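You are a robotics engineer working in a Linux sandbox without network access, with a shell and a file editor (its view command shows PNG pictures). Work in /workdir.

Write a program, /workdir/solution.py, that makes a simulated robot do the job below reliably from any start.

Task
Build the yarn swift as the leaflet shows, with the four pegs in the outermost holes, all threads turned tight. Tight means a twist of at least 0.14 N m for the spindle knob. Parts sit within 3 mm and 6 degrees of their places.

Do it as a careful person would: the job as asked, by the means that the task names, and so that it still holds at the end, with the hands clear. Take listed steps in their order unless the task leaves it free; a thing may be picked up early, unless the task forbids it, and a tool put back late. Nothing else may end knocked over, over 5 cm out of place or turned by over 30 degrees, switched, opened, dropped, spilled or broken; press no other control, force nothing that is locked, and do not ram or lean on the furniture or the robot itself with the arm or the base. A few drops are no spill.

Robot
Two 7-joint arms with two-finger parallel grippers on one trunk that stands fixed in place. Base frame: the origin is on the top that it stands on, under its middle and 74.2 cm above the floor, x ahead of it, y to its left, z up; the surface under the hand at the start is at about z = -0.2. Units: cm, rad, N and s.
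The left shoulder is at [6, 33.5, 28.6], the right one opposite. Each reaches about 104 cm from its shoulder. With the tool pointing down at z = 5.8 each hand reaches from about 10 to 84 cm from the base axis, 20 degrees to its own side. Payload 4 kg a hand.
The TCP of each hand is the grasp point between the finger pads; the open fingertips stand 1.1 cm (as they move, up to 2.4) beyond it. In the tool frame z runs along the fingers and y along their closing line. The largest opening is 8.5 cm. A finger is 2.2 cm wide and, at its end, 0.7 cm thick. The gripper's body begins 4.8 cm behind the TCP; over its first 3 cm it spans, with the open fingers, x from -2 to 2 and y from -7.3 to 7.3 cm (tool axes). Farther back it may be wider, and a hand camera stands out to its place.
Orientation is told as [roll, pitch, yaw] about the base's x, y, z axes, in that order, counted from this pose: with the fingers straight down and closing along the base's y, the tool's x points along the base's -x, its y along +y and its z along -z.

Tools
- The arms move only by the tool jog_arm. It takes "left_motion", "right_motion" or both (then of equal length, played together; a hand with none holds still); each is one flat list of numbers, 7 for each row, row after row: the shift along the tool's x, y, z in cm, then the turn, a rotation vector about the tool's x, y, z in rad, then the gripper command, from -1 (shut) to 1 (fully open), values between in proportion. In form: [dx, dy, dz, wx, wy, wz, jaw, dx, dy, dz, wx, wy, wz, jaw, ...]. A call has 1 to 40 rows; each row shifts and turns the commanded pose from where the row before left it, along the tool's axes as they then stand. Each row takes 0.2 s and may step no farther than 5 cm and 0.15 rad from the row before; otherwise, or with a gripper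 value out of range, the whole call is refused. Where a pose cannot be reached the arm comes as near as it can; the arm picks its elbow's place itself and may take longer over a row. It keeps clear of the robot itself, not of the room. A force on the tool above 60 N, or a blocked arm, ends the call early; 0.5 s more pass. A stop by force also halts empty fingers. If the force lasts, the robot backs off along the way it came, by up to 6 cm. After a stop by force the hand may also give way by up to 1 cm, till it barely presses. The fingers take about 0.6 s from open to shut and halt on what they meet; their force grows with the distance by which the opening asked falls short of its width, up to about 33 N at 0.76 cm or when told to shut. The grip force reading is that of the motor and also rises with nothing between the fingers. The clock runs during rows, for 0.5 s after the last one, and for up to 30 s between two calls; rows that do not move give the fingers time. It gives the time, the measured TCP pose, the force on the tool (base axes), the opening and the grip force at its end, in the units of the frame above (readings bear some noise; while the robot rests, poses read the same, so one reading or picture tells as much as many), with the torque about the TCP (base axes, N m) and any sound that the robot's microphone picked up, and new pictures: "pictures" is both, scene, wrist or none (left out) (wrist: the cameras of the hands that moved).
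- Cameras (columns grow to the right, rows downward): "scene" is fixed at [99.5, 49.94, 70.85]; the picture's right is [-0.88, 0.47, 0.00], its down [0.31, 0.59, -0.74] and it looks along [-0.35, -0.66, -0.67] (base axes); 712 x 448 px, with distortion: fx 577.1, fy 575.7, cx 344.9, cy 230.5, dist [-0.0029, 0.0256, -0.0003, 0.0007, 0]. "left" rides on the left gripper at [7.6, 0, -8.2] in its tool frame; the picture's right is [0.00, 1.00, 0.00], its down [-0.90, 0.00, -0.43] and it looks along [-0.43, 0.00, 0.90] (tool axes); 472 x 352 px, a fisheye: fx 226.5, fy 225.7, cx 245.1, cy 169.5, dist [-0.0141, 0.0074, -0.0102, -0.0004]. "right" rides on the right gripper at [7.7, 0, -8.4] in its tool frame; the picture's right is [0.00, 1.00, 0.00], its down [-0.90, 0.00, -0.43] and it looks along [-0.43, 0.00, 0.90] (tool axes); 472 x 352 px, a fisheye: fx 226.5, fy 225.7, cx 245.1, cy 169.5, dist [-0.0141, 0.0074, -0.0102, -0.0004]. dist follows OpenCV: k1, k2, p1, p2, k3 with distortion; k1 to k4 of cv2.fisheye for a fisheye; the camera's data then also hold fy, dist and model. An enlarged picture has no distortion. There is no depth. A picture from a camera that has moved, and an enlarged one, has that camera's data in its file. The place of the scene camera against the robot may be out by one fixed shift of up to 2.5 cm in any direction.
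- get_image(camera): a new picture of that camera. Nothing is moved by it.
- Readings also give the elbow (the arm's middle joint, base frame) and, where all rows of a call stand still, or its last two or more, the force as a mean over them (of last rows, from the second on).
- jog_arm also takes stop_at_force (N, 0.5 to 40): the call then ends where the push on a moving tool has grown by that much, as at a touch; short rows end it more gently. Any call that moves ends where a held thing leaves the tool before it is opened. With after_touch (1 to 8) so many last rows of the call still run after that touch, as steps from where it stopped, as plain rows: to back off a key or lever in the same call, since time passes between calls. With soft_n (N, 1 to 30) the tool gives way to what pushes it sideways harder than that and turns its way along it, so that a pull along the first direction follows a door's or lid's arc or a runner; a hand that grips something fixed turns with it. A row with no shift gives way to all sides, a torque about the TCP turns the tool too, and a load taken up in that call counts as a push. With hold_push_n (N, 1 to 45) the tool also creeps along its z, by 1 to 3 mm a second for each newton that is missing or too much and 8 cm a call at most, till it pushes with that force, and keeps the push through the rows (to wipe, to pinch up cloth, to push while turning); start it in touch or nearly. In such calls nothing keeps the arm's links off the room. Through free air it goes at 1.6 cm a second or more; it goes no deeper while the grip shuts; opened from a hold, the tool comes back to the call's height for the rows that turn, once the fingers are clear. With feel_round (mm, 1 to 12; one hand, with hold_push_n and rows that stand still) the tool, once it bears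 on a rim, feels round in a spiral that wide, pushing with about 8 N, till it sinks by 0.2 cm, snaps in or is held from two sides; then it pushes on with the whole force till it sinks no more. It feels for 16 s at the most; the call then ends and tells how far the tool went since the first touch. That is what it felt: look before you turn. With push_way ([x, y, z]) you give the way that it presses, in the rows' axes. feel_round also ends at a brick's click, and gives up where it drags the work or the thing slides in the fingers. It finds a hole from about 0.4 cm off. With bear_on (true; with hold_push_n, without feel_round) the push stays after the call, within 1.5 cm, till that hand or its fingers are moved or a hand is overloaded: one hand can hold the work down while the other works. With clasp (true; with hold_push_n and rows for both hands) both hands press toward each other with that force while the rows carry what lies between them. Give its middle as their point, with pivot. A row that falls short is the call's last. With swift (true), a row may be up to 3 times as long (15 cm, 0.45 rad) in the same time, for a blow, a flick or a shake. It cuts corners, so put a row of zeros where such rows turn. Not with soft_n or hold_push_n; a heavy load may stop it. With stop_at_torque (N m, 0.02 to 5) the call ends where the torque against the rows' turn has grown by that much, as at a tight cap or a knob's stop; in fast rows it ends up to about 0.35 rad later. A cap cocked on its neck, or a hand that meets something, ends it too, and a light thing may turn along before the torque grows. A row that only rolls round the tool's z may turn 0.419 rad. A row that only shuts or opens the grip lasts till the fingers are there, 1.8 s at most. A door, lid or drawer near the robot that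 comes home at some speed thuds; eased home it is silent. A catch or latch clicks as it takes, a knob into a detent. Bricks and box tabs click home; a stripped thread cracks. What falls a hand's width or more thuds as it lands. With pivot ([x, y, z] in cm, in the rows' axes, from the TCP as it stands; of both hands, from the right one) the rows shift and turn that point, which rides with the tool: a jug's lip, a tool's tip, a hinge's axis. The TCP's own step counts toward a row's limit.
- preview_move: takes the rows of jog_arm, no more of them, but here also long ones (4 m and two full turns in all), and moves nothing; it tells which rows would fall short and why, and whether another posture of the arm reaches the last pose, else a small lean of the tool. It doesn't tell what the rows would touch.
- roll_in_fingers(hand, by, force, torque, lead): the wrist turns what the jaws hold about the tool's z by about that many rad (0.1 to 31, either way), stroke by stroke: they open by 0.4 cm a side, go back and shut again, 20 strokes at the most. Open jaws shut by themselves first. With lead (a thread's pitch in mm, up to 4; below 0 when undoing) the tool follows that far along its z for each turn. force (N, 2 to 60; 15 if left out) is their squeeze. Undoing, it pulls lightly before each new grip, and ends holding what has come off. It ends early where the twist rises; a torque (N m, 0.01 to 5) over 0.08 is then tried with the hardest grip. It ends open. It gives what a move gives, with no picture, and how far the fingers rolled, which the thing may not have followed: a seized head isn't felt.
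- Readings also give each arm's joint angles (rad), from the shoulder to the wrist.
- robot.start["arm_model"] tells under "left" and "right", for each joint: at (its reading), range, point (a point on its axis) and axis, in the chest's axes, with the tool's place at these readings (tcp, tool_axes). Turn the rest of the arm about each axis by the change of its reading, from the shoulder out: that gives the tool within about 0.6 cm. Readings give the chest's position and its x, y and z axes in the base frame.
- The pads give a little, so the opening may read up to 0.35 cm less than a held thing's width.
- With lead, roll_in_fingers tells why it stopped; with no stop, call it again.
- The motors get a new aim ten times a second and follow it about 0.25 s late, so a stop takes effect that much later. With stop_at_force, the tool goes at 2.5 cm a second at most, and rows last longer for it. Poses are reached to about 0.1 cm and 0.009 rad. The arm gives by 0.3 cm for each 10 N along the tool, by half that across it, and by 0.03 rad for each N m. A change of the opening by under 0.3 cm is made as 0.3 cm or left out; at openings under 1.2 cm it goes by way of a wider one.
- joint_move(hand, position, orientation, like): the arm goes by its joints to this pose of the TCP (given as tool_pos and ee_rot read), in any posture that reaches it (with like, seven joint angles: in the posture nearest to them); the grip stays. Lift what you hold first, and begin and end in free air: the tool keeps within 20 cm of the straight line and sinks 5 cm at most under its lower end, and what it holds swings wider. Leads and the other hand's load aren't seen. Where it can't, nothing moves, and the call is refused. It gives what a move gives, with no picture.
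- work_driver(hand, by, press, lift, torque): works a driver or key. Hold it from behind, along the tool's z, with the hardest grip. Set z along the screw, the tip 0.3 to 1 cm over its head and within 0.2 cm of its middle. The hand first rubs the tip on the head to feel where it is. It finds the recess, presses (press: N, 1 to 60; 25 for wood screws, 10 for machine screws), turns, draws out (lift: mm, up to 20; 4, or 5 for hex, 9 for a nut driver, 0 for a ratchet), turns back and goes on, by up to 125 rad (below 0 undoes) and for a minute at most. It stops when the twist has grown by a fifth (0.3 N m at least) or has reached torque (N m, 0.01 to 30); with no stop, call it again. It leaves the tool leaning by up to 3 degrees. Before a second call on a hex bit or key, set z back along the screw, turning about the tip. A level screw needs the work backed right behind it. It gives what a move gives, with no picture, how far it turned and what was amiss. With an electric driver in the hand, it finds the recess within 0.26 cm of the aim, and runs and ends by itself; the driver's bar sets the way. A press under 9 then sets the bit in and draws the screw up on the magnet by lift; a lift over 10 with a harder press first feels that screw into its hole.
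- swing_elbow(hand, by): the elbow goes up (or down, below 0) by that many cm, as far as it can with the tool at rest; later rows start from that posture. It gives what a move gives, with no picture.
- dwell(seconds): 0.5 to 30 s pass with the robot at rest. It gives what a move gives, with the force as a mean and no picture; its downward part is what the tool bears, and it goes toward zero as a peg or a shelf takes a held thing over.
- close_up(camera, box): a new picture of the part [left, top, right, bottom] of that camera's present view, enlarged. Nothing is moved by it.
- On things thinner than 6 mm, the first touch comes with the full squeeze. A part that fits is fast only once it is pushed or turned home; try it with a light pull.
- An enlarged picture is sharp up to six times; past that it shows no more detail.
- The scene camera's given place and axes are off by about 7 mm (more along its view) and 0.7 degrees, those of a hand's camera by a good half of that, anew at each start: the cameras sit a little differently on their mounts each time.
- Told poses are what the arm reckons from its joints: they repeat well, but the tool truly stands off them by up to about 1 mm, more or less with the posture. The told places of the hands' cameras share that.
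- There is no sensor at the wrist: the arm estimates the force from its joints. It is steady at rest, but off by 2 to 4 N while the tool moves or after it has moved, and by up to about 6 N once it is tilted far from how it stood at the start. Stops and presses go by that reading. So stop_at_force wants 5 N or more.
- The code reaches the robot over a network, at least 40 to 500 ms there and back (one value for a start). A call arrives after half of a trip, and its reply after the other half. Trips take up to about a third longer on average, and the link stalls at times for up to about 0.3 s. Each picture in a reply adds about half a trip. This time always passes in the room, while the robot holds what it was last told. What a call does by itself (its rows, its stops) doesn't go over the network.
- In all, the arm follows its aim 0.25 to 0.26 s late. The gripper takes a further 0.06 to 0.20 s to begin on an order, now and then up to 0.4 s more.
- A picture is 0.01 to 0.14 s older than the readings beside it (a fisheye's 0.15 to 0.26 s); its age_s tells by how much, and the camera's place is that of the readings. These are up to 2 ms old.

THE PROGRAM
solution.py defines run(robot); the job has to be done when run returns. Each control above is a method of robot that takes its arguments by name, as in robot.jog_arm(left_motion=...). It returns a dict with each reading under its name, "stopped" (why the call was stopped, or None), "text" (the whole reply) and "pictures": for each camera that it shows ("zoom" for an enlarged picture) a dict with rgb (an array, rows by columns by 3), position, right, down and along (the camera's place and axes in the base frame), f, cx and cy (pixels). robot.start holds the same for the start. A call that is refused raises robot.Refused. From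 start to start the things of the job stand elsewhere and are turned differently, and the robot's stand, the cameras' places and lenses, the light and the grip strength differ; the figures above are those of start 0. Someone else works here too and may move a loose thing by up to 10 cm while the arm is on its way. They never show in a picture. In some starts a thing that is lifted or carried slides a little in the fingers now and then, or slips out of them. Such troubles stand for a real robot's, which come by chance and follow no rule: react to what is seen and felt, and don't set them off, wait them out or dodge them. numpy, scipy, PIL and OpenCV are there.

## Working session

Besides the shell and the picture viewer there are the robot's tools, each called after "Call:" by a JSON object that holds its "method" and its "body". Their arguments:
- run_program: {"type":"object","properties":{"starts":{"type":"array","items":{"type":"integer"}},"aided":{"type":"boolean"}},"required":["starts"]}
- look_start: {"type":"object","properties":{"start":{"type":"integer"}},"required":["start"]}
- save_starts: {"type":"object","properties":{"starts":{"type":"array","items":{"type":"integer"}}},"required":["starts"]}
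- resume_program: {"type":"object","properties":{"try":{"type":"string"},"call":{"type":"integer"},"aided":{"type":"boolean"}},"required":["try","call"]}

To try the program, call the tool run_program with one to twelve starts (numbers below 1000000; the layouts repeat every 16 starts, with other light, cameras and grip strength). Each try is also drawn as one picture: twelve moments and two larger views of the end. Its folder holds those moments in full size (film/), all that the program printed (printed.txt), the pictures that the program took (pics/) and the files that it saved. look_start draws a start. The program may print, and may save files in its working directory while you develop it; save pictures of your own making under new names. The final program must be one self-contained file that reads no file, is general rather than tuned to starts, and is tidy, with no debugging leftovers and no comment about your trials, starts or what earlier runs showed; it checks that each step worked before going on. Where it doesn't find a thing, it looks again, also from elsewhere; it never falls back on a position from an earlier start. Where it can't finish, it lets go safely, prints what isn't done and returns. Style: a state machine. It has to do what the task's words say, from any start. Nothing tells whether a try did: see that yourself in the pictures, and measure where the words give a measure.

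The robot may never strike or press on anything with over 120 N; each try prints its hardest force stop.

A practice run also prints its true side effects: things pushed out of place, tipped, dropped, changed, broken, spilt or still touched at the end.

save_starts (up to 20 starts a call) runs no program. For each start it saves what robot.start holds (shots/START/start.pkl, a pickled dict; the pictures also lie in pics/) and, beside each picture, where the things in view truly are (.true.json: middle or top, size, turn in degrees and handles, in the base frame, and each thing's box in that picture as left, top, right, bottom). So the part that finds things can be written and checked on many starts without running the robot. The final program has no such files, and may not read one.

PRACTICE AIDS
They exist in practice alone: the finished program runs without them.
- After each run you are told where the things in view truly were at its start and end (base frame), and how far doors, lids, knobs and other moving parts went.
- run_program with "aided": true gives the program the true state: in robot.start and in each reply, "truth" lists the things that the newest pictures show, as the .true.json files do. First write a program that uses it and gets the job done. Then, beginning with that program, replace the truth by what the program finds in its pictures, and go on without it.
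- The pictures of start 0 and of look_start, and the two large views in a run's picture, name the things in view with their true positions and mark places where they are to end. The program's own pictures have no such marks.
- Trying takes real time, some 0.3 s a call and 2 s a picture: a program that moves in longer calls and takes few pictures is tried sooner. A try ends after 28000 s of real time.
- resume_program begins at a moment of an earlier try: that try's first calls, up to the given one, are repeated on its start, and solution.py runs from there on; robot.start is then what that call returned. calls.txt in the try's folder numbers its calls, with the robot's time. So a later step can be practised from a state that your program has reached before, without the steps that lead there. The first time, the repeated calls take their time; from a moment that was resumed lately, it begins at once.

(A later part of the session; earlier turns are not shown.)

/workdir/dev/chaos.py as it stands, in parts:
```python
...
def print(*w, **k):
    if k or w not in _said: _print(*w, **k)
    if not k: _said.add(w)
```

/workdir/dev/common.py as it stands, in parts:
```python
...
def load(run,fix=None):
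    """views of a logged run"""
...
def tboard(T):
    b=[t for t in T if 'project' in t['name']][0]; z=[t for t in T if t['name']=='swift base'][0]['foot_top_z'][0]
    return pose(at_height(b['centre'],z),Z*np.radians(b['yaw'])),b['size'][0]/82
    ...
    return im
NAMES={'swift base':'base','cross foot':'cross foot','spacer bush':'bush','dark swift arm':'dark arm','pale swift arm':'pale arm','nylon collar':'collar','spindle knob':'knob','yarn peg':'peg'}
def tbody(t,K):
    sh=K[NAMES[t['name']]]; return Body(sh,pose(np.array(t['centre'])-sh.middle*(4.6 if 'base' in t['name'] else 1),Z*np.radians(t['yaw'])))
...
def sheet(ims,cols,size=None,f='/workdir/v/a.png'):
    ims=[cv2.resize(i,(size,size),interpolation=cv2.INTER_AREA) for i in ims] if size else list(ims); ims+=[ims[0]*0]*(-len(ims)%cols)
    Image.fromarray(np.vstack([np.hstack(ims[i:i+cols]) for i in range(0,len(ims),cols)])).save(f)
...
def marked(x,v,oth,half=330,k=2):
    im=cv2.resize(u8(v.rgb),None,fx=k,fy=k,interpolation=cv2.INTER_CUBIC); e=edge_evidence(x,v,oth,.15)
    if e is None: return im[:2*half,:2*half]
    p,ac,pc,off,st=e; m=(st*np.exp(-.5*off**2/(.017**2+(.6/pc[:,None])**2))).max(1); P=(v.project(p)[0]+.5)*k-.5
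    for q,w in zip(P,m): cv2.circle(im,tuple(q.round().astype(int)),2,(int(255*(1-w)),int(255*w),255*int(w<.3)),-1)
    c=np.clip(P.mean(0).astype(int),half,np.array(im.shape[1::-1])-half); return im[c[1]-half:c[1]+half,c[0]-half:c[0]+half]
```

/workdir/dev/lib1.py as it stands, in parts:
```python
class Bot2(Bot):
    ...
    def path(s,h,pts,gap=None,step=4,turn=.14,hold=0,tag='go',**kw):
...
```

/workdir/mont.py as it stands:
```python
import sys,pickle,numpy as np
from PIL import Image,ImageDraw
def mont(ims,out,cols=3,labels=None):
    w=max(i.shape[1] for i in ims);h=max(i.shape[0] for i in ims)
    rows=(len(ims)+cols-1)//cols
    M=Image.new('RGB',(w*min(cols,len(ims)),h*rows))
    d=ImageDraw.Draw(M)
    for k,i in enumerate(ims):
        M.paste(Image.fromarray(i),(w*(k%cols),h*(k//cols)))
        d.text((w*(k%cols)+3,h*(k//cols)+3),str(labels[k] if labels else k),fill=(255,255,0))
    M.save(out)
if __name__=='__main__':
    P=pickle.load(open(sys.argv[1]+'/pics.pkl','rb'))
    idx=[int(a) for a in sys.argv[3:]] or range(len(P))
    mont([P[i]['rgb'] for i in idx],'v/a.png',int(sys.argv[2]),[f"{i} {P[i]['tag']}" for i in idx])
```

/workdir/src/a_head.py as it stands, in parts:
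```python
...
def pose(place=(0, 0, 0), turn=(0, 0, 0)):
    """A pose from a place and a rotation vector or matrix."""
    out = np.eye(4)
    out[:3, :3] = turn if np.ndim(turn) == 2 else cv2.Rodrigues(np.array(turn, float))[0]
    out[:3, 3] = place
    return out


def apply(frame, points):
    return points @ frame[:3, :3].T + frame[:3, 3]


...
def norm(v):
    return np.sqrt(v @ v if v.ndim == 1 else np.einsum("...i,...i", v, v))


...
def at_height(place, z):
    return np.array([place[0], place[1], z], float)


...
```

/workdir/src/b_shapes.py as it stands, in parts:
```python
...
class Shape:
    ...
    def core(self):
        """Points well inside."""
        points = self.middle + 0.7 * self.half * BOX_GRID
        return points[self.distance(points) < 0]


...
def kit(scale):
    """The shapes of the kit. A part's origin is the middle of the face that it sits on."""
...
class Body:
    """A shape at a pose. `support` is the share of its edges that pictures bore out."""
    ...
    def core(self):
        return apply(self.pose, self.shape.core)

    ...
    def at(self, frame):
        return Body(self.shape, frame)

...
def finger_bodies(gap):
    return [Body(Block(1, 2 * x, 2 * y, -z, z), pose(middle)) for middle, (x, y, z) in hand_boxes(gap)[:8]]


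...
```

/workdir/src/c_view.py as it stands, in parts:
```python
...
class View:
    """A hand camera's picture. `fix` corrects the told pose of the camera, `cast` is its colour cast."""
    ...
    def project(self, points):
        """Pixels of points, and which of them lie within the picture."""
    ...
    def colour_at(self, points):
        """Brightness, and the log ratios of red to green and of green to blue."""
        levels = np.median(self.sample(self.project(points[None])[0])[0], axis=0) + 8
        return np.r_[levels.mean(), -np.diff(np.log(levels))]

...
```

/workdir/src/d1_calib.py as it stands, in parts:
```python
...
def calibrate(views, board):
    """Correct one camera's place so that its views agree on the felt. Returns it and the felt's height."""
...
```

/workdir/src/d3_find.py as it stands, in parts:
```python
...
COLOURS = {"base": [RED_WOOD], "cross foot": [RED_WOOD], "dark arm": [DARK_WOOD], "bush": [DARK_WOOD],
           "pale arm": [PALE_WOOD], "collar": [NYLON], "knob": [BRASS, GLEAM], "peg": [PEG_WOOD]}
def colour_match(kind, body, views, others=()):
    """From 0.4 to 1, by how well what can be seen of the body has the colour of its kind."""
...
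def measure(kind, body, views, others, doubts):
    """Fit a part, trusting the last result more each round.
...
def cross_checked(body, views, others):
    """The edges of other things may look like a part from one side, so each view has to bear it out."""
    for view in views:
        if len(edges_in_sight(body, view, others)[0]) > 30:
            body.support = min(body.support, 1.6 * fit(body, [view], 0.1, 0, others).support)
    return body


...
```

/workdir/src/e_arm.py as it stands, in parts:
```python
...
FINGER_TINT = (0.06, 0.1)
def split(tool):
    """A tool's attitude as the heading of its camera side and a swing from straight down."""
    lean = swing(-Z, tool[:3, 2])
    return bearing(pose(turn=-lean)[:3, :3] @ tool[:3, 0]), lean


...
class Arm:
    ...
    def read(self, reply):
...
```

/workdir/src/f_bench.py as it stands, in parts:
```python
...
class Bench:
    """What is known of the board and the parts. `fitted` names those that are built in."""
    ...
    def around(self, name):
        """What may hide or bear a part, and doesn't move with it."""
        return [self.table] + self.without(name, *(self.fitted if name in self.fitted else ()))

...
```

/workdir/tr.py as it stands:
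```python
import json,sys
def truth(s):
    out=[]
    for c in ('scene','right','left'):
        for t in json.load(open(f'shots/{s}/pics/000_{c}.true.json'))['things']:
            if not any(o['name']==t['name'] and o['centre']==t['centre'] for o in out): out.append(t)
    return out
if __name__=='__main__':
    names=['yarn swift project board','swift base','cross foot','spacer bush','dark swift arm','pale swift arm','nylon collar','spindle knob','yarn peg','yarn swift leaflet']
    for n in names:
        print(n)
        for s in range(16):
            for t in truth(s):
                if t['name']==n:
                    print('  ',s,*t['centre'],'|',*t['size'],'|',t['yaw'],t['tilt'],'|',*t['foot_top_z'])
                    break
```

View /workdir/runs/067_start574/film.png

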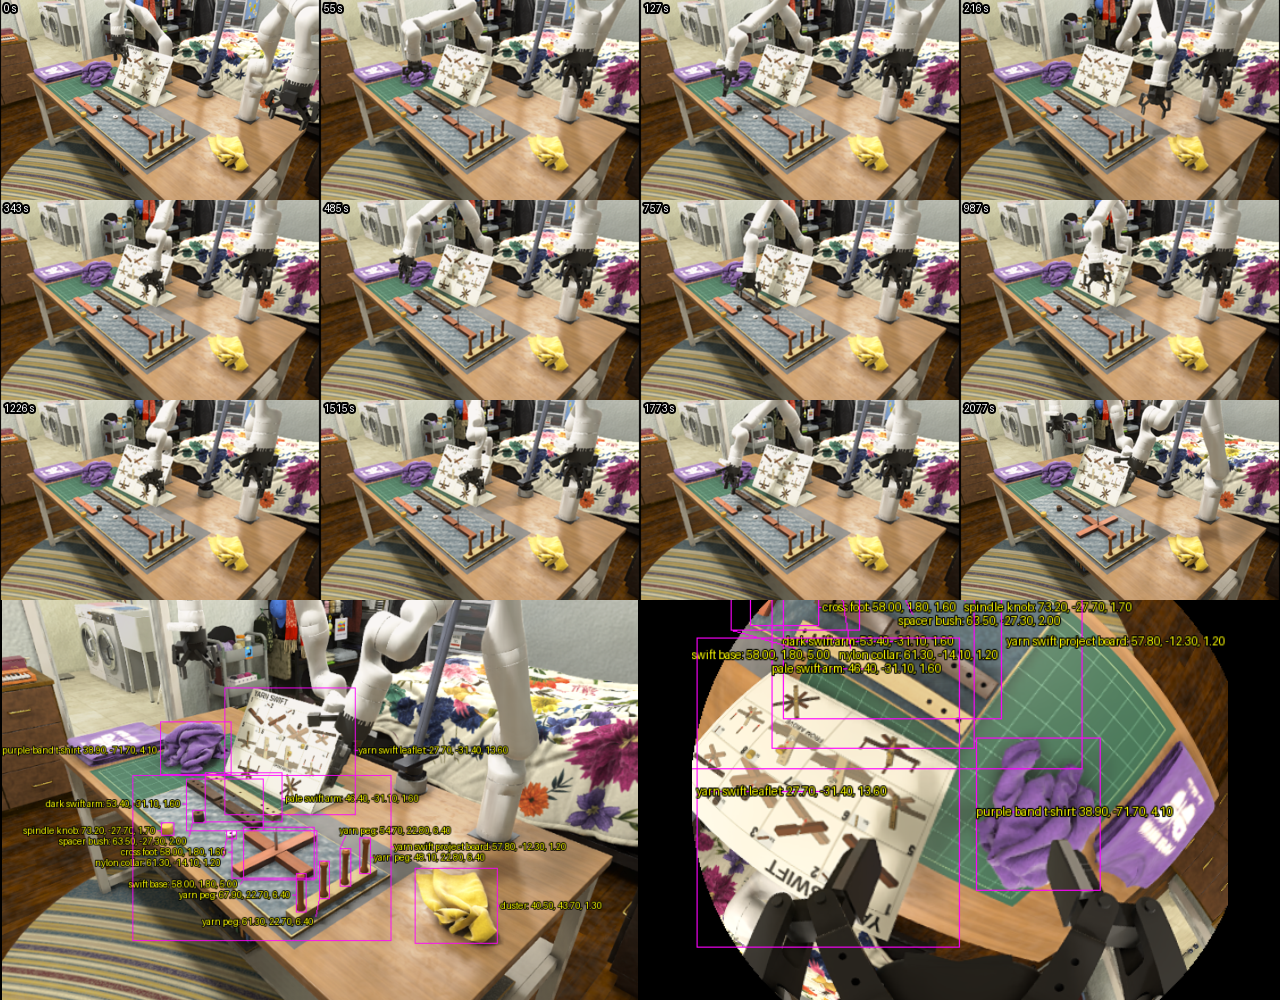

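```bash
cd /workdir && cat src/c_view.py src/d2_fit.py && sed -n 1,80p src/d3_find.py && sed -n 128,215p src/d3_find.py; ls runs/067_start574/pics | wc -l; cat runs/067_start574/pics/$(ls runs/067_start574/pics | grep zoom.json | head -1)
```

```text
# ---------------------------------------------------------------- pictures

class View:
    """A hand camera's picture. `fix` corrects the told pose of the camera, `cast` is its colour cast."""

    def __init__(self, picture, fix, tool, gap, load=None, cast=0.0):
        self.picture, self.rgb = picture, picture["rgb"].astype(np.float32)
        axes = np.column_stack([picture[k] for k in ("right", "down", "along")])
        self.told = pose(picture["position"], Rotation.from_matrix(axes).as_matrix())
        self.pose = self.told @ fix
        self.focal = np.array([picture["f"], picture.get("fy", picture["f"])])
        self.centre = np.array([picture["cx"], picture["cy"]]) - 0.5
        self.fisheye = picture["dist"] if picture.get("model") == "fisheye" else None
        self.tool, self.gap, self.load, self.cast = tool, gap, load, cast

    def project(self, points):
        """Pixels of points, and which of them lie within the picture."""
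        local = apply(inverse(self.pose), np.asarray(points, float))
        off_axis = norm(local[..., :2]) + 1e-9
        angle = np.arctan2(off_axis, local[..., 2])
        if self.fisheye is None:
            radius = np.tan(np.minimum(angle, 1.4))
        else:
            a = np.minimum(angle, 1.3)
            radius = a * (1 + a * a * np.polyval(self.fisheye[::-1], a * a))
        pixels = self.centre + self.focal * local[..., :2] * (radius / off_axis)[..., None]
        size = np.array(self.rgb.shape[1::-1])
        return pixels, (angle < 1.02) & np.all((pixels > 2) & (pixels < size - 3), axis=-1)

    def sample(self, pixels, image=None):
        return cv2.remap(self.rgb if image is None else image, pixels.astype(np.float32), None,
                         cv2.INTER_LINEAR, borderMode=cv2.BORDER_REPLICATE)

    def colour_at(self, points):
        """Brightness, and the log ratios of red to green and of green to blue."""
        levels = np.median(self.sample(self.project(points[None])[0])[0], axis=0) + 8
        return np.r_[levels.mean(), -np.diff(np.log(levels))]

    @cached_property
    def open_area(self):
        """1 where the picture shows something other than the hand and its load."""
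        mask = np.ones(self.rgb.shape[:2], np.uint8)
        hand = [middle + half * BOX_GRID for middle, half in hand_boxes(self.gap)[:9]]
        for points in hand + ([self.load.skin] if self.load else []):
            pixels, _ = self.project(apply(self.tool, points))
            cv2.fillConvexPoly(mask, cv2.convexHull(pixels.round().astype(np.int32)), 0)
        return mask

    @cached_property
    def slopes(self):
        """The colours' gradients along columns and rows, in units of what grain and texture give."""
        smooth = blur(np.sqrt(self.rgb + 12), 1.3 if self.fisheye is None else 0.6)
        slopes = [cv2.Scharr(smooth, -1, *order) for order in ((1, 0), (0, 1))]
        size = np.hypot(norm(slopes[0]), norm(slopes[1]))
        # A patterned floor may fill the picture's upper part, so the smoothest of the rest counts too.
        upper, whole = size[20:200, 100:-100], size[20:-20, 100:-100][self.open_area[20:-20, 100:-100] > 0]
        grain = min(2 * np.percentile(upper, 35), 3.5 * np.percentile(whole if whole.size else upper, 15)) + 0.5
        return [slope * self.open_area[..., None] / np.float32(grain) for slope in slopes]

    def shows(self, points):
        """Pixels of points, and which are neither outside the picture nor behind the hand."""
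        pixels, inside = self.project(points)
        index = np.where(inside[..., None], pixels, 0).astype(int)
        return pixels, inside & (self.open_area[index[..., 1], index[..., 0]] > 0)

    def merit(self, points):
        """Greater where the points are seen from near and from straight above."""
        sight = self.pose[:3, 3] - points
        return 30 * np.maximum(sight[..., 2], 0) ** 3 / norm(sight) ** 4

    def in_hand(self):
        """The same picture in the frame of the tool that took it, with the hand not masked out."""
        view = View(self.picture, np.eye(4), np.eye(4), self.gap)
        view.pose, view.open_area = inverse(self.tool) @ self.pose, np.ones_like(self.open_area)
        return view

    def from_above(self, points):
        """The picture redrawn on a grid of points, and where that is valid."""
        pixels, valid = self.shows(points)
        return self.sample(pixels), valid


def grid(frame, half_x, half_y, step):
    """Points on the x-y plane of a frame: rows along y, columns along x."""
    x, y = np.meshgrid(np.arange(-half_x, half_x, step), np.arange(-half_y, half_y, step))
    return apply(frame, np.dstack([x, y, np.zeros_like(x)]))


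def blur(image, sigma):
    return cv2.GaussianBlur(np.asarray(image, np.float32), (0, 0), sigma)


def vertex(before, here, after):
    """Where a parabola through three samples peaks, counted from the middle one."""
    return np.clip(0.5 * (after - before) / np.maximum(2 * here - before - after, 1e-9), -1, 1)


# ---------------------------------------------------------------- measuring by edges

SIGHT_STEPS = 0.04 + 14 * np.linspace(0, 1, 40) ** 2


def sight_lines(points, view):
    return points[:, None] + unit(view.pose[:3, 3] - points)[:, None] * SIGHT_STEPS[:, None]


def unhidden(points, view, others):
    return distance_to(others, sight_lines(points, view)[:, 4:], 0.1).min(1) > 0


def edges_in_sight(body, view, others, most=320):
    """Points and directions of the body's edges that nothing hides from a view."""
    eye = view.pose[:3, 3]
    points, along = np.hsplit(body.edges(eye), 2)
    keep = np.flatnonzero(view.shows(points)[1] & (norm(np.cross(unit(eye - points), along)) > 0.3))
    keep = keep[::len(keep) // (2 * most) + 1]
    if len(keep):
        in_front = body.distance(sight_lines(points[keep], view)).min(1) > -0.008
        keep = keep[in_front & unhidden(points[keep], view, others)]
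    return points[keep], along[keep]


def edge_evidence(body, view, others, reach):
    """For each edge point: the way across it, its scale, and offsets (cm) and strengths of edges nearby."""
    points, along = edges_in_sight(body, view, others)
    if len(points) < 8:
        return None
    across = unit(np.cross(along, points - view.pose[:3, 3]))
    pixels, ahead, aside = (view.project(points + 0.01 * way)[0] for way in (0, along, across))
    tangent = unit(ahead - pixels)
    normal = tangent[:, ::-1] * (1, -1)
    per_cm = np.sum((aside - pixels) * normal, axis=1) / 0.01
    count = int(reach * np.median(np.abs(per_cm))) + 4
    steps = np.arange(-count, count + 1)
    probes = pixels[:, None] + steps[:, None] * normal[:, None]
    slope = np.stack([view.sample(probes, image) for image in view.slopes], -1)
    sharp, skew = (norm(np.einsum("nmcd,nd->nmc", slope, way)) for way in (normal, tangent))
    before, here, after = sharp[:, :-2], sharp[:, 1:-1], sharp[:, 2:]
    strength = here ** 2 / (here ** 2 + 1 + 6 * skew[:, 1:-1] ** 2) * (here >= before) * (here > after)
    strength *= 0.7 + 0.3 * here / (here + 4)
    offsets = (steps[1:-1] + vertex(before, here, after)) / per_cm[:, None]
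    best = np.argsort(np.abs(offsets) / (20 * reach) - strength, axis=1)[:, :5]
    return (points, across, np.abs(per_cm),
            np.take_along_axis(offsets, best, 1), np.take_along_axis(strength, best, 1))


def fit(body, views, shift, turn, others=(), about=None, growth=0.0):
    """Move a body until its edges lie on those in the views.

    `shift`, `turn` and `growth` tell how far off it may be, along the axes of the frame `about`.
    """
    about = pose(body.middle, body.pose[:3, :3]) if about is None else about
    spread = np.r_[np.broadcast_to(shift, 3), np.broadcast_to(turn, 3), growth] + 1e-6
    relative, values = inverse(about) @ body.pose, np.zeros(7)
    reach = np.clip(2 * max(spread[:3].max(), 2 * spread[3:6].max()), 0.3, 4)
    trials = np.random.default_rng(0).normal(size=(40, 7)) * np.linspace(0, 1.1, 40)[:, None] ** 0.4
    result, last = Body(body.shape, body.pose), False
    while True:
        seen = [e for e in (edge_evidence(result, view, others, reach) for view in views) if e]
        if not seen:
            return Body(body.shape, body.pose)
        points, across, per_cm, offsets, strength = (np.concatenate(column) for column in zip(*seen))
        frame = result.pose @ inverse(relative)
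        points, across = apply(inverse(frame), points), across @ frame[:3, :3]
        lever = np.c_[across, np.cross(points, across), np.sum(points * across, axis=1)] * spread
        outer = (lever[:, :, None] * lever[:, None]).reshape(-1, 49)
        steps = trials * np.minimum(1, 0.5 * reach / (np.abs(lever).max(0) + 1e-9))
        steps = steps[:1 if last else None]
        for width in np.geomspace(reach / 4, reach / 9, 10):
            variance = width ** 2 + body.shape.flutes ** 2 + (0.6 / per_cm) ** 2
            miss = offsets.T[:, None].copy() - steps @ lever.T
            match = strength.T[:, None] * np.exp(-0.5 * np.minimum(miss ** 2 / variance, 60))
            weight = 0.25 * match / ((match.sum(0) + 0.2) * variance)
            stiffness = (weight.sum(0) @ outer).reshape(-1, 7, 7) + np.eye(7)
            pull = np.sum(weight * miss, axis=0) @ lever - (values + steps)
            steps = steps + np.linalg.solve(stiffness, pull[..., None])[..., 0]
        facing = across ** 2 + 0.001
        support = np.cbrt(np.prod(match.max(0) @ facing / facing.sum(0), axis=1))
        globals()['_D'] = (match.max(0) @ facing / facing.sum(0))[0]  # dev
        best = np.argmax(support - 0.002 * norm(values + steps) ** 2)
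        values, change = values + steps[best], steps[best] * spread
        # Few edges, or loosely matched ones, are borne out by chance more easily.
        worth = min(1, len(points) / 30) * (1 - 5 * body.shape.flutes)
        result = Body(body.shape, frame @ pose(change[:3], change[3:6]) @ relative, worth * support[best], 1 + change[6])
        if last or growth:
            return result
        reach, last = max(reach / 2.5, 0.15), reach < 0.4


# ---------------------------------------------------------------- finding things

def edge_field(views, points):
    """Edges that the views show on a level grid, as complex numbers at twice their angle."""
    field, total = 0, 1e-3
    for view in views:
        image, valid = view.from_above(points)
        smooth = blur(np.sqrt(image + 12), 0.7)
        slope = cv2.Sobel(smooth, -1, 1, 0) + 1j * cv2.Sobel(smooth, -1, 0, 1)
        doubled = -np.sum(slope ** 2, axis=-1)
        weight = cv2.erode(valid.astype(np.uint8), np.ones((5, 5))) * view.merit(points)
        field, total = field + weight * doubled / (np.abs(doubled) + 12), total + weight
    return field / total


def outline(body):
    """A body's edges as seen from straight above."""
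    edges = body.edges(body.middle + (0.1, 0, 300))
    edges = edges[::len(edges) // 500 + 1]
    return edges[body.distance(edges[:, None, :3] + np.outer((0.5, 0.9, 1.5), Z)).min(1) > 0.02]


def match_outlines(bodies, views, ground, count):
    """Shift bodies (one shape, variously turned) over a grid, to where their outlines suit the views best."""
    outlines, pace = [outline(body) for body in bodies], (ground[0, 1] - ground[0, 0])[:2]
    size = [fft.next_fast_len(n + int(norm(bodies[0].shape.half) / norm(pace))) for n in ground.shape[:2]]
    soften = np.exp(-20 * np.add.outer(fft.fftfreq(size[0]) ** 2, fft.fftfreq(size[1]) ** 2))
    field = edge_field(views, ground + np.median(outlines[0][:, 2]) * Z)
    spectrum = (fft.fft2(field, size) * soften).astype(np.complex64)
    marks = [(np.round(e[:, 1::-1] / norm(pace)).astype(int), (e[:, 3] + 1j * e[:, 4]) ** 2) for e in outlines]
    best, which = np.zeros(field.shape, np.float32), np.zeros(field.shape, int)
    for number, (cells, ways) in enumerate(marks):
        template = np.zeros(size, np.complex64)
        np.add.at(template, tuple(cells.T), ways / len(ways))
        score = fft.ifft2(spectrum * fft.fft2(template).conj()).real[:best.shape[0], :best.shape[1]]
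        which[score > best] = number
        best = np.maximum(best, score)
    peaks = np.argwhere((best == cv2.dilate(best, np.ones((9, 9)))) & (best > 0.3 * best.max()))
    field, matches = fft.ifft2(spectrum), []
    for peak in map(tuple, peaks):
        # Stripes match an outline along one direction only, so the weaker direction counts too.
        cells, ways = marks[which[peak]]
        seen = field[tuple(((cells + peak) % size).T)]
        weight = np.abs(ways) - (ways * np.exp(-1j * np.angle(seen.sum()))).real + 1e-6
        score = (best[peak] + np.average((seen * ways.conj()).real, weights=weight)) / 2
        matches.append((which[peak], pose(ground[peak], bearing(pace) * Z) @ bodies[which[peak]].pose, score))
    return sorted(matches, key=lambda match: -match[2])[:count]


def size_board(frame, scale, views, doubts, height_doubt):
    """Fit the board's pose and size, trusting the last result more each round."""
    for doubt in doubts:
        board = fit(Body(kit(scale)["board"], frame), views, (doubt, doubt, height_doubt),
                    (0, 0, doubt / 40), about=frame, growth=doubt / 40)
        frame, scale = board.pose, scale * board.growth
    return Body(kit(scale)["board"], frame, board.support), scale


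def find_board(views, height, height_doubt):
    """The board and the kit's scale."""
    scales, yaws = (0.9, 0.925, 0.95, 0.975, 1.0, 1.025), np.arange(0, np.pi, 0.025)
    bodies = [Body(shape, pose(turn=yaw * Z)) for shape in (kit(s)["board"] for s in scales) for yaw in yaws]
    matches, found = match_outlines(bodies, views, grid(pose((52, 0, height)), 55, 70, 0.5), 4), []
    for (number, frame, score), flip, slide in product(matches, (0, np.pi), (0, 3)):
        if score > 0.75 * matches[0][2]:
            board, scale = size_board(frame @ pose(turn=flip * Z) @ pose(slide * X), scales[number // len(yaws)],
                                      views, (1.0, 0.6, 0.3 + height_doubt, 0.3), height_doubt)
            found.append((score * board.support, board, scale))
    if not found:
        raise Setback("it is nowhere in sight")
    note([(round(float(a), 2), round(float(b.support), 2)) for a, b, _ in found])  # dev
    return max(found, key=lambda entry: entry[0])[1:]


def best_views(body, views, count=4):
    """The views that show a body best."""
    points = apply(body.pose, body.shape.middle + body.shape.half * BOX_GRID[::4])
    return sorted(views, key=lambda view: -np.mean(view.merit(points) * view.shows(points)[1]))[:count]



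def cross_checked(body, views, others):
    """The edges of other things may look like a part from one side, so each view has to bear it out."""
    for view in views:
        if len(edges_in_sight(body, view, others)[0]) > 30:
            body.support = min(body.support, 1.6 * fit(body, [view], 0.1, 0, others).support)
    return body


def likeliest(bodies):
    return max(bodies, key=lambda body: body.support)


def leanings(peg):
    """A peg as it is, and as it may lean when half out of its hole."""
    turns = [pose(0.5 * Z, 0.25 * way) for way in compass(np.arange(8) * np.pi / 4)]
    return [peg] + [peg.at(peg.pose @ turn) for turn in turns]


def right_way_round(knob, views, expected):
    """A knob as it is or turned end for end: by its dark bore where an end shows, else as expected."""
    twin, vote = knob.turned(np.pi * knob.pose[:3, 0]), 0.5 * knob.pose[:3, 2] @ expected.pose[:3, 2]
    for view, (body, sign) in product(views, ((knob, 1), (twin, -1))):
        pixels, shown = view.shows(apply(body.pose, np.array([ring(0, radius)[:, :3] for radius in (0.35, 0.9)])))
        if shown.all() and unit(body.place - view.pose[:3, 3]) @ body.pose[:3, 2] > 0.3:
            bore, face = np.percentile(view.sample(pixels).sum(-1), 25, axis=1)
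            note("bore", sign, round(bore / face, 2))  # dev
            vote += sign if bore < 0.8 * face else -sign
    return knob if vote > 0 else twin


def right_side_up(bar, views, others):
    """A bar as it is or turned over, by whether the ends of its notch show as lines across its upper face."""
    shape, up, contrasts = bar.shape, np.round(bar.pose[2, 2]), []
    for view, end in product(views, (-shape.mouth, shape.mouth)):
        points = grid(bar.pose @ pose((1 + up) * shape.middle + end * X), 1.0, 1.2, 0.1)
        image, valid = view.from_above(points)
        if up and valid.all() and unhidden(np.vstack(points[::4, ::4]), view, others).all():
            shade = np.log(image.mean(-1) + 10)
            contrasts.append(np.ptp(np.median(2 * shade[:, 3:-3] - shade[:, :-6] - shade[:, 6:], axis=0)))
    note("notch", np.round(contrasts, 2))  # dev
    if contrasts and (np.percentile(contrasts, 30) > 0.3) != (up == shape.notch):
        return bar.turned(np.pi * bar.pose[:3, 0])
    return bar


def rolls_of(kind):
    """The turns about its x at which a part may come to rest."""
    return {"base": (0,), "peg": (np.pi / 2, 0, 1.3, 1.85), "bush": (0, 0.5, np.pi / 2), "collar": (0, 0.45),
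            "knob": (0, 0.5, np.pi / 2, np.pi)}.get(kind, (0, 0.33, np.pi / 2))


def sightings(kind, shape, views, ground, others, count=4):
    """Where a part may lie on a grid of points, the likeliest first."""
    found, long = [], shape.half.max()
    for roll in rolls_of(kind):
        level = abs(np.sin(roll)) < 0.1
        yaws = [0] if level and isinstance(shape, Turned) else np.arange(0, (2 - level) * np.pi, 0.45 / long)
        rolled = resting(shape, roll * X)
        bodies = [rolled.at(pose(turn=yaw * Z) @ rolled.pose) for yaw in yaws]
        guesses = [Body(shape, frame, score) for _, frame, score in match_outlines(bodies, views, ground, 15 * count)]
        guesses = [guess for guess in guesses if not overlaps(guess, others)]
        guesses.sort(key=lambda guess: -guess.support * colour_match(kind, guess, best_views(guess, views, 2)))
        # A lying part has much the same outline when turned by right angles.
        twins = [guess.turned(k * np.pi / 2 * Z) for guess in guesses[:2 * (roll == np.pi / 2)] for k in (1, 2, 3)]
        found += [measure(kind, guess, best_views(guess, views), others, (0.6, 0.3)) for guess in guesses[:count] + twins]
    return sorted(found, key=lambda body: -body.support)


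906
{"position": [50.53, -27.5, 26.81], "right": [-0.432, -0.9019, 0.0007], "down": [-0.8982, 0.4303, 0.0906], "along": [-0.0821, 0.0385, -0.9959], "f": 244.0, "cx": 170.2, "cy": 224.2, "age_s": 0.221}
```

```bash
cd /workdir && cat > /tmp/t5.py <<'EOF'
import sys; sys.path.insert(0,'/workdir/dev')
exec(open('/workdir/dev/common.py').read())
ims=[]
for run,P in(('067_start574',(63.5,-27.3,2.0)),('067_start573',(75.4,-10.2,1.0))):
  n=0
  for f in sorted(glob.glob(f'runs/{run}/pics/*zoom.json')):
    c=json.load(open(f)); R=np.array([c[k] for k in('right','down','along')]); l=R@(np.array(P)-c['position']); im=np.array(Image.open(f[:-4]+'png'))[...,:3]
    p=np.array([c['cx'],c['cy']])+c['f']*l[:2]/l[2]
    if c['f']>600 and norm(p-np.array(im.shape[1::-1])/2)<90:
        print(f,im.shape,c['f'],c['position'],p)
        if n<(8 if '574' in run else 4): ims.append(im)
        n+=1
sheet(ims,4,380)
EOF
python3 /tmp/t5.py | cut -c1-150 | awk 'NR<12 || /573/'
```

```text
runs/067_start574/pics/067_zoom.json (472, 472, 3) 1099.0 [66.92, -23.46, 20.43] [226.891 216.565]
runs/067_start574/pics/069_zoom.json (472, 472, 3) 1061.2 [63.05, -32.62, 20.45] [292.951 213.533]
runs/067_start574/pics/072_zoom.json (472, 472, 3) 1000.2 [66.93, -23.43, 19.33] [240.555 218.59 ]
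runs/067_start574/pics/074_zoom.json (472, 472, 3) 960.6 [63.01, -32.64, 19.36] [283.279 216.229]
runs/067_start574/pics/096_zoom.json (472, 472, 3) 989.1 [66.88, -23.39, 19.07] [243.348 216.549]
runs/067_start574/pics/098_zoom.json (472, 472, 3) 986.7 [62.96, -32.6, 19.17] [276.096 215.422]
runs/067_start574/pics/1000_zoom.json (472, 472, 3) 1062.5 [63.02, -23.23, 20.33] [165.688 220.848]
runs/067_start574/pics/1002_zoom.json (472, 472, 3) 1037.8 [68.53, -31.62, 20.27] [219.725 223.739]
runs/067_start574/pics/157_zoom.json (472, 472, 3) 979.4 [62.02, -22.38, 19.36] [241.82  216.292]
runs/067_start574/pics/160_zoom.json (472, 472, 3) 952.6 [67.65, -30.67, 19.4] [282.68  214.851]
runs/067_start574/pics/199_zoom.json (472, 472, 3) 972.3 [66.98, -23.42, 19.4] [236.777 216.545]
runs/067_start573/pics/137_zoom.json (472, 472, 3) 950.4 [78.54, -5.3, 18.31] [238.175 227.589]
runs/067_start573/pics/139_zoom.json (472, 472, 3) 945.9 [69.82, -10.22, 18.41] [278.905 233.734]
runs/067_start573/pics/186_zoom.json (472, 472, 3) 887.2 [73.02, -5.57, 18.77] [212.761 218.587]
runs/067_start573/pics/188_zoom.json (472, 472, 3) 864.3 [80.33, -12.41, 18.75] [286.092 213.919]
```

View /workdir/v/a.png

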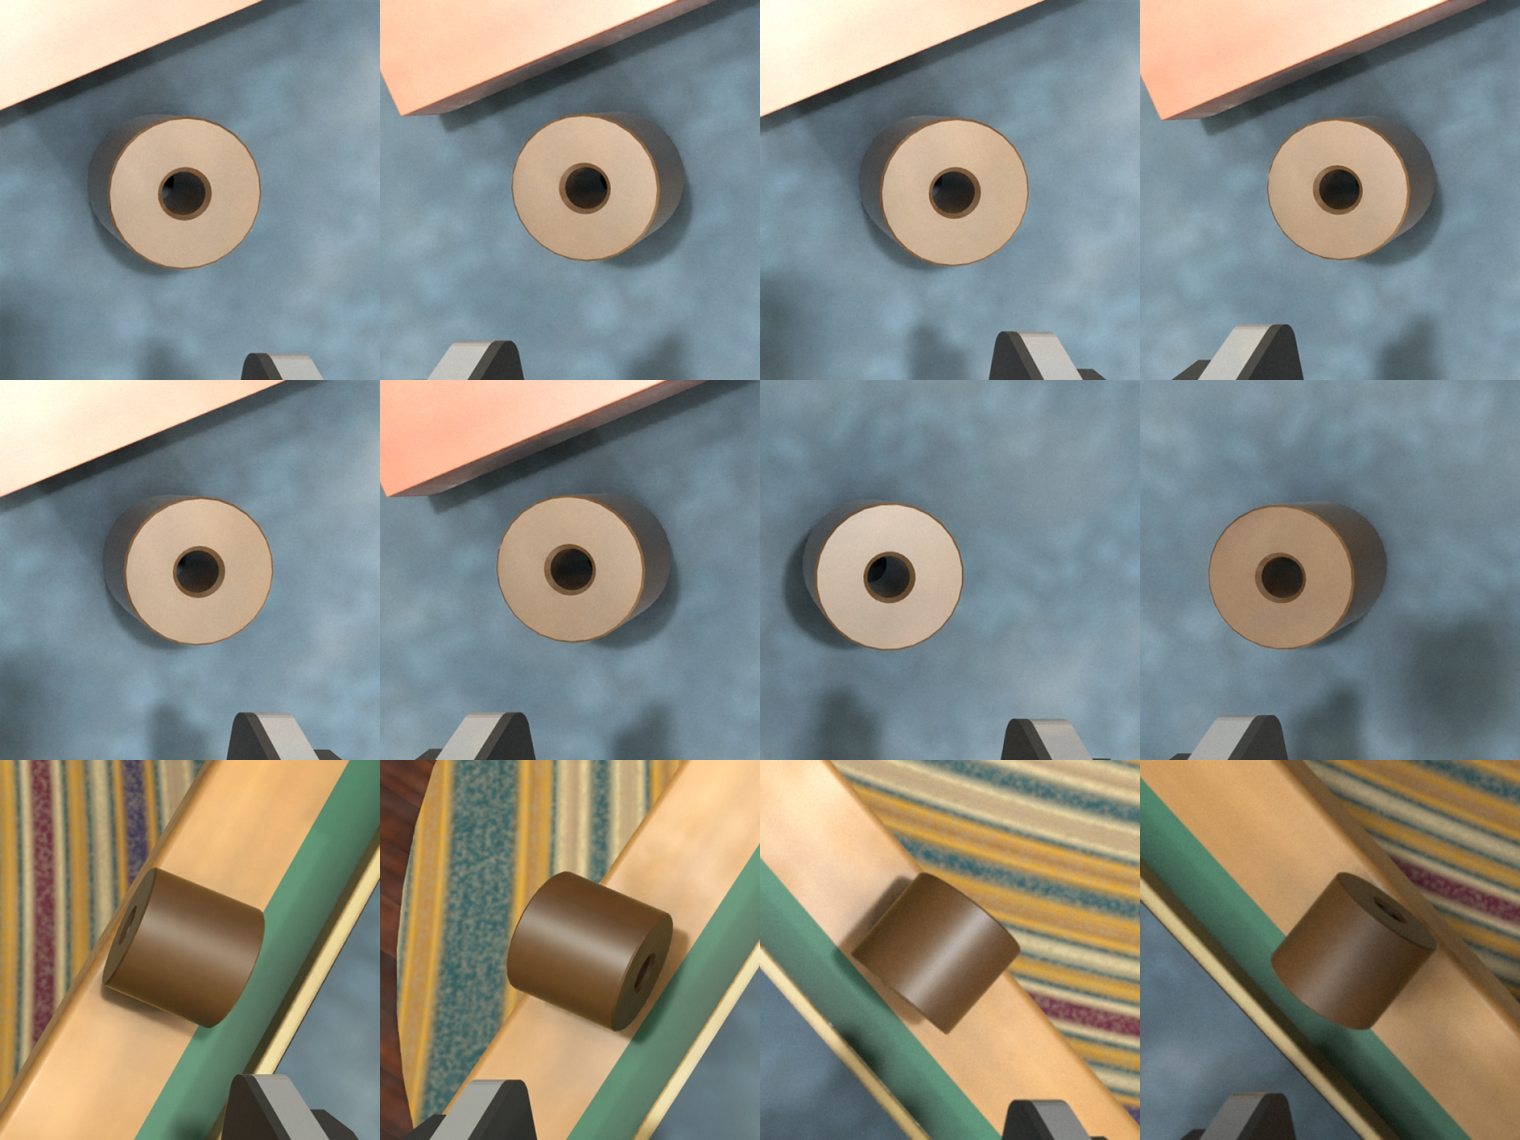

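```bash
cd /workdir && cat dev/tr.py; cat > /tmp/t6.py <<'EOF'
import sys,os; sys.path.insert(0,'/workdir/dev')
exec(open('/workdir/dev/common.py').read())
rows=[];seen=set()
for d in sorted(glob.glob('runs/*_start*')):
    st=int(d.split('start')[1])
    if st in seen or d<'runs/020' or len(glob.glob(d+'/pics/0[4-7]?_zoom.json'))<8 or not os.path.exists(d+'/pics/003_left.json'): continue
    seen.add(st); T=truth(st%16); B,s=tboard(T); K=kit(s)
    bodies={NAMES[t['name']]:tbody(t,K) for t in T if t['name'] in NAMES and 'peg' not in t['name'] and t.get('tilt',0)<10}
    fs=sorted(glob.glob(d+'/pics/*zoom.json'),key=lambda f:int(os.path.basename(f).split('_')[0]))[:20]
    for f in fs:
        c=json.load(open(f)); c['rgb']=np.array(Image.open(f[:-4]+'png'))[...,:3]; v=View(c,np.eye(4),np.eye(4),8.5)
        for n,b in bodies.items():
            p,ok=v.project(b.middle); dist=norm(b.middle-v.pose[:3,3]); want=np.hypot(17+.45*b.shape.half.max(),5)
            if norm(p-236)<(75 if c['f']>600 else 110) and abs(dist-want)<2.2 and (c['f']>600)==(b.shape.half.max()<3):
                ok=v.project(b.core)[1]; rows.append((st,n,f,v.colour_at(b.core[ok])))
pickle.dump(rows,open('/tmp/cols.pkl','wb')); print(len(seen),len(rows))
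EOF
python3 /tmp/t6.py; cat > /tmp/t7.py <<'EOF'
import sys,os; sys.path.insert(0,'/workdir/dev')
exec(open('/workdir/dev/common.py').read())
rows=pickle.load(open('/tmp/cols.pkl','rb'))
for n in ('base','cross foot','dark arm','pale arm','bush','collar','knob'):
    R=[r for r in rows if r[1]==n]; C=np.array([r[3] for r in R]); lo,hi=np.swapaxes(COLOURS[n],0,1)
    m=np.array([np.exp(-norm((c-np.clip(c,lo,hi))/(35,.08,.08)).min()**2) for c in C])
    print(n,len(R),*[np.round(np.percentile(C[:,k],(0,2,50,98,100)),2) for k in range(3)])
    bad={}
    for r,x in zip(R,m):
        if x<.7: bad.setdefault(r[0],[]).append(np.round(r[3],2).tolist())
    for k,v in bad.items(): print('    ',k,len(v),'of',sum(r[0]==k for r in R),v[:2])
EOF
python3 /tmp/t7.py
```

```text
123 1883cat: dev/tr.py: No such file or directory
Traceback (most recent call last):
  File "/tmp/t7.py", line 7, in <module>
    print(n,len(R),*[np.round(np.percentile(C[:,k],(0,2,50,98,100)),2) for k in range(3)])
                                            ~^^^^^
IndexError: too many indices for array: array is 1-dimensional, but 2 were indexed
```

```bash
cd /workdir && cat tr.py; python3 -c "
from tr import truth
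print([t for t in truth(1) if 'base' in t['name']])"; sed -i "s/p,ok=v.project(b.middle); dist=norm(b.middle-v.pose\[:3,3\])/b=b.at(pose(at_height(b.place,B[2,3]),b.pose[:3,:3])) if n=='base' else b; p,ok=v.project(b.middle); dist=norm(b.middle-v.pose[:3,3])/" /tmp/t6.py; python3 /tmp/t6.py; python3 /tmp/t7.py
```

```text
import json,sys
def truth(s):
    out=[]
    for c in ('scene','right','left'):
        for t in json.load(open(f'shots/{s}/pics/000_{c}.true.json'))['things']:
            if not any(o['name']==t['name'] and o['centre']==t['centre'] for o in out): out.append(t)
    return out
if __name__=='__main__':
    names=['yarn swift project board','swift base','cross foot','spacer bush','dark swift arm','pale swift arm','nylon collar','spindle knob','yarn peg','yarn swift leaflet']
    for n in names:
        print(n)
        for s in range(16):
            for t in truth(s):
                if t['name']==n:
                    print('  ',s,*t['centre'],'|',*t['size'],'|',t['yaw'],t['tilt'],'|',*t['foot_top_z'])
                    break
[{'name': 'swift base', 'centre': [57.4, 12.4, 4.5], 'size': [24.5, 3.4, 8.7], 'yaw': 86.0, 'tilt': 0, 'foot_top_z': [0.2, 8.9], 'box': [324, 161, 377, 230]}]
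123 2414
base 531 [ 94.04 105.81 143.94 188.08 215.17] [0.14 0.22 0.39 0.55 0.62] [0.   0.07 0.26 0.56 0.75]
cross foot 294 [111.84 120.02 155.31 197.54 226.19] [-0.13  0.19  0.35  0.49  0.51] [0.02 0.04 0.24 0.46 0.52]
     61 2 of 4 [[137.24000549316406, -0.10999999940395355, 0.03999999910593033], [122.97000122070312, -0.12999999523162842, 0.019999999552965164]]
dark arm 483 [ 80.51  91.78 118.97 149.63 161.06] [0.05 0.07 0.18 0.29 0.35] [-0.01  0.03  0.14  0.3   0.4 ]
pale arm 408 [ 68.7  149.22 205.82 246.76 252.2 ] [-0.04 -0.    0.11  0.24  0.26] [0.07 0.15 0.3  0.47 0.64]
     8 2 of 2 [[147.30999755859375, 0.11999999731779099, 0.3100000023841858], [139.47999572753906, 0.11999999731779099, 0.3100000023841858]]
     35 2 of 4 [[152.8000030517578, 0.14000000059604645, 0.4300000071525574], [151.75999450683594, 0.1599999964237213, 0.41999998688697815]]
     81 1 of 4 [[152.5399932861328, 0.23999999463558197, 0.18000000715255737]]
     201 1 of 4 [[147.69000244140625, 0.20000000298023224, 0.30000001192092896]]
     401 2 of 4 [[134.3699951171875, 0.1899999976158142, 0.33000001311302185], [144.58999633789062, 0.18000000715255737, 0.3700000047683716]]
     528 2 of 4 [[144.02999877929688, 0.20999999344348907, 0.10999999940395355], [147.8800048828125, 0.2199999988079071, 0.10000000149011612]]
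     545 1 of 4 [[148.8000030517578, 0.17000000178813934, 0.30000001192092896]]
     577 1 of 4 [[68.69999694824219, 0.12999999523162842, 0.10999999940395355]]
bush 238 [ 66.66  77.86 119.29 188.82 208.41] [-0.18 -0.05  0.16  0.3   0.32] [-0.06 -0.05  0.13  0.28  0.36]
     5 1 of 2 [[194.42999267578125, 0.05000000074505806, 0.15000000596046448]]
     12 1 of 2 [[192.4499969482422, 0.029999999329447746, 0.09000000357627869]]
     201 1 of 2 [[99.30999755859375, -0.10000000149011612, 0.05999999865889549]]
     337 1 of 2 [[185.1300048828125, -0.019999999552965164, 0.009999999776482582]]
     411 1 of 2 [[88.16999816894531, -0.07000000029802322, -0.05999999865889549]]
     507 1 of 2 [[105.33000183105469, -0.18000000715255737, 0.03999999910593033]]
     522 1 of 2 [[208.41000366210938, 0.029999999329447746, 0.10999999940395355]]
     564 2 of 2 [[106.2699966430664, -0.10999999940395355, -0.05000000074505806], [78.33000183105469, -0.10000000149011612, -0.05000000074505806]]
     572 1 of 2 [[193.9600067138672, 0.10999999940395355, -0.009999999776482582]]
     574 3 of 6 [[182.25999450683594, 0.12999999523162842, 0.15000000596046448], [187.5500030517578, 0.12999999523162842, 0.1599999964237213]]
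     577 1 of 2 [[202.69000244140625, 0.05999999865889549, 0.11999999731779099]]
collar 241 [ 97.4  124.65 241.78 262.59 262.88] [-0.22 -0.09  0.    0.09  0.11] [-0.07 -0.04  0.03  0.16  0.24]
     207 2 of 2 [[113.48999786376953, -0.11999999731779099, -0.019999999552965164], [104.38999938964844, -0.12999999523162842, -0.009999999776482582]]
     320 1 of 2 [[149.66000366210938, -0.03999999910593033, 0.11999999731779099]]
     401 1 of 2 [[122.5199966430664, -0.2199999988079071, 0.03999999910593033]]
     403 1 of 1 [[97.4000015258789, 0.09000000357627869, -0.05999999865889549]]
     415 2 of 2 [[152.6300048828125, -0.20000000298023224, -0.07000000029802322], [125.18000030517578, -0.1899999976158142, -0.05999999865889549]]
     504 1 of 2 [[114.69999694824219, 0.09000000357627869, 0.029999999329447746]]
knob 219 [116.25 128.97 240.24 262.7  262.96] [-0.16 -0.15  0.    0.09  0.12] [-0.07 -0.05  0.13  0.48  0.65]
     0 4 of 4 [[129.64999389648438, -0.15000000596046448, -0.07000000029802322], [127.5199966430664, -0.1599999964237213, -0.07000000029802322]]
     8 1 of 2 [[171.22999572753906, -0.009999999776482582, 0.3400000035762787]]
     410 2 of 2 [[116.25, -0.1599999964237213, -0.05999999865889549], [127.68000030517578, -0.1599999964237213, -0.05000000074505806]]
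```

```bash
cd /workdir && cat > dev/frompics.py <<'EOF'
import os
MOUNT=pose((7.65,0,-8.3),Rotation.from_matrix(np.column_stack([(0,1,0),(-.9,0,-.43),(-.43,0,.9)])).as_matrix())
def pic(f,fix=np.eye(4),cast=0.):
    c=json.load(open(f)); c['rgb']=np.array(Image.open(f[:-4]+'png'))[...,:3]
    v=View(c,fix,np.eye(4),8.5,None,cast); v.tool=v.told@inverse(MOUNT); v.n=int(os.path.basename(f).split('_')[0]); return v
def files(d,pat): return sorted(glob.glob(f'/workdir/runs/{d}/pics/*{pat}.json'),key=lambda f:int(os.path.basename(f).split('_')[0]))
def setup(d):
    st=int(d.split('start')[1]); T=truth(st%16); B,s=tboard(T); K=kit(s); cal={}
    for h in('left','right'):
        V=[pic(f) for f in files(d,h)[:7]]; fix,z=calibrate(V[2:7],Body(K['board'],B))
        cast=np.zeros(3); cast[1:]=V[0].colour_at(apply(V[0].tool,np.vstack([b.core for b in finger_bodies(8.5)[2:]])))[1:]-FINGER_TINT
        cal[h]=fix,cast
    b=Bench(Body(K['board'],B),s); b.parts={NAMES[t['name']]:tbody(t,K) for t in T if t['name'] in NAMES and 'peg' not in t['name']}
    b.parts['base']=b.parts['base'].at(pose(at_height(b.parts['base'].place,B[2,3]),b.parts['base'].pose[:3,:3]))
    return b,cal
EOF
cat > /tmp/t8.py <<'EOF'
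import sys,os; sys.path.insert(0,'/workdir/dev')
exec(open('/workdir/dev/common.py').read()); exec(open('/workdir/dev/frompics.py').read())
d='067_start574'; b,cal=setup(d); print(cal['right'][1]); ims=[]
for pair in((67,69),(96,98),(157,160),(1000,1002)):
    V=[pic(f'runs/{d}/pics/{n:03d}_zoom.json',*cal['right']) for n in pair]; oth=b.around('bush')
    x=measure('bush',b.parts['bush'],V,oth,(.5,.3,.15)); c=colour_match('bush',x,V,oth)
    print(pair,x.middle,'support',round(x.support,2),'colour',round(c,2),'geometry',round(x.support/c,2),'cross',round(cross_checked(x,V,oth).support,2),[v.colour_at(x.core) for v in V])
    if pair[0] in(96,1000): ims+=[marked(x,v,oth,260) for v in V]
sheet(ims,4,380)
EOF
python3 /tmp/t8.py
```

```text
calib 840 [ 0.217 -0.335 -0.405] [  0.396  -3.322 -10.356] 0.5835726427558849 0.05296255521840543
calib 492 [ 0.476 -0.239 -0.012] [ 2.371 -3.637  3.443] 0.42442137661576973 0.022491813051988885
[ 0.     0.009 -0.001]
(67, 69) [ 63.5   -27.431   1.948] support 0.39 colour 0.81 geometry 0.48 cross 0.39 [array([182.151,   0.128,   0.152], dtype=float32), array([181.24 ,   0.135,   0.159], dtype=float32)]
(96, 98) [ 63.505 -27.433   1.919] support 0.49 colour 0.87 geometry 0.57 cross 0.49 [array([184.382,   0.128,   0.15 ], dtype=float32), array([167.312,   0.136,   0.179], dtype=float32)]
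(157, 160) [ 63.559 -27.341   1.9  ] support 0.5 colour 0.85 geometry 0.59 cross 0.5 [array([187.179,   0.099,   0.106], dtype=float32), array([167.436,   0.172,   0.213], dtype=float32)]
(1000, 1002) [ 63.585 -27.346   1.948] support 0.46 colour 0.84 geometry 0.55 cross 0.46 [array([191.102,   0.097,   0.117], dtype=float32), array([143.085,   0.183,   0.216], dtype=float32)]
```

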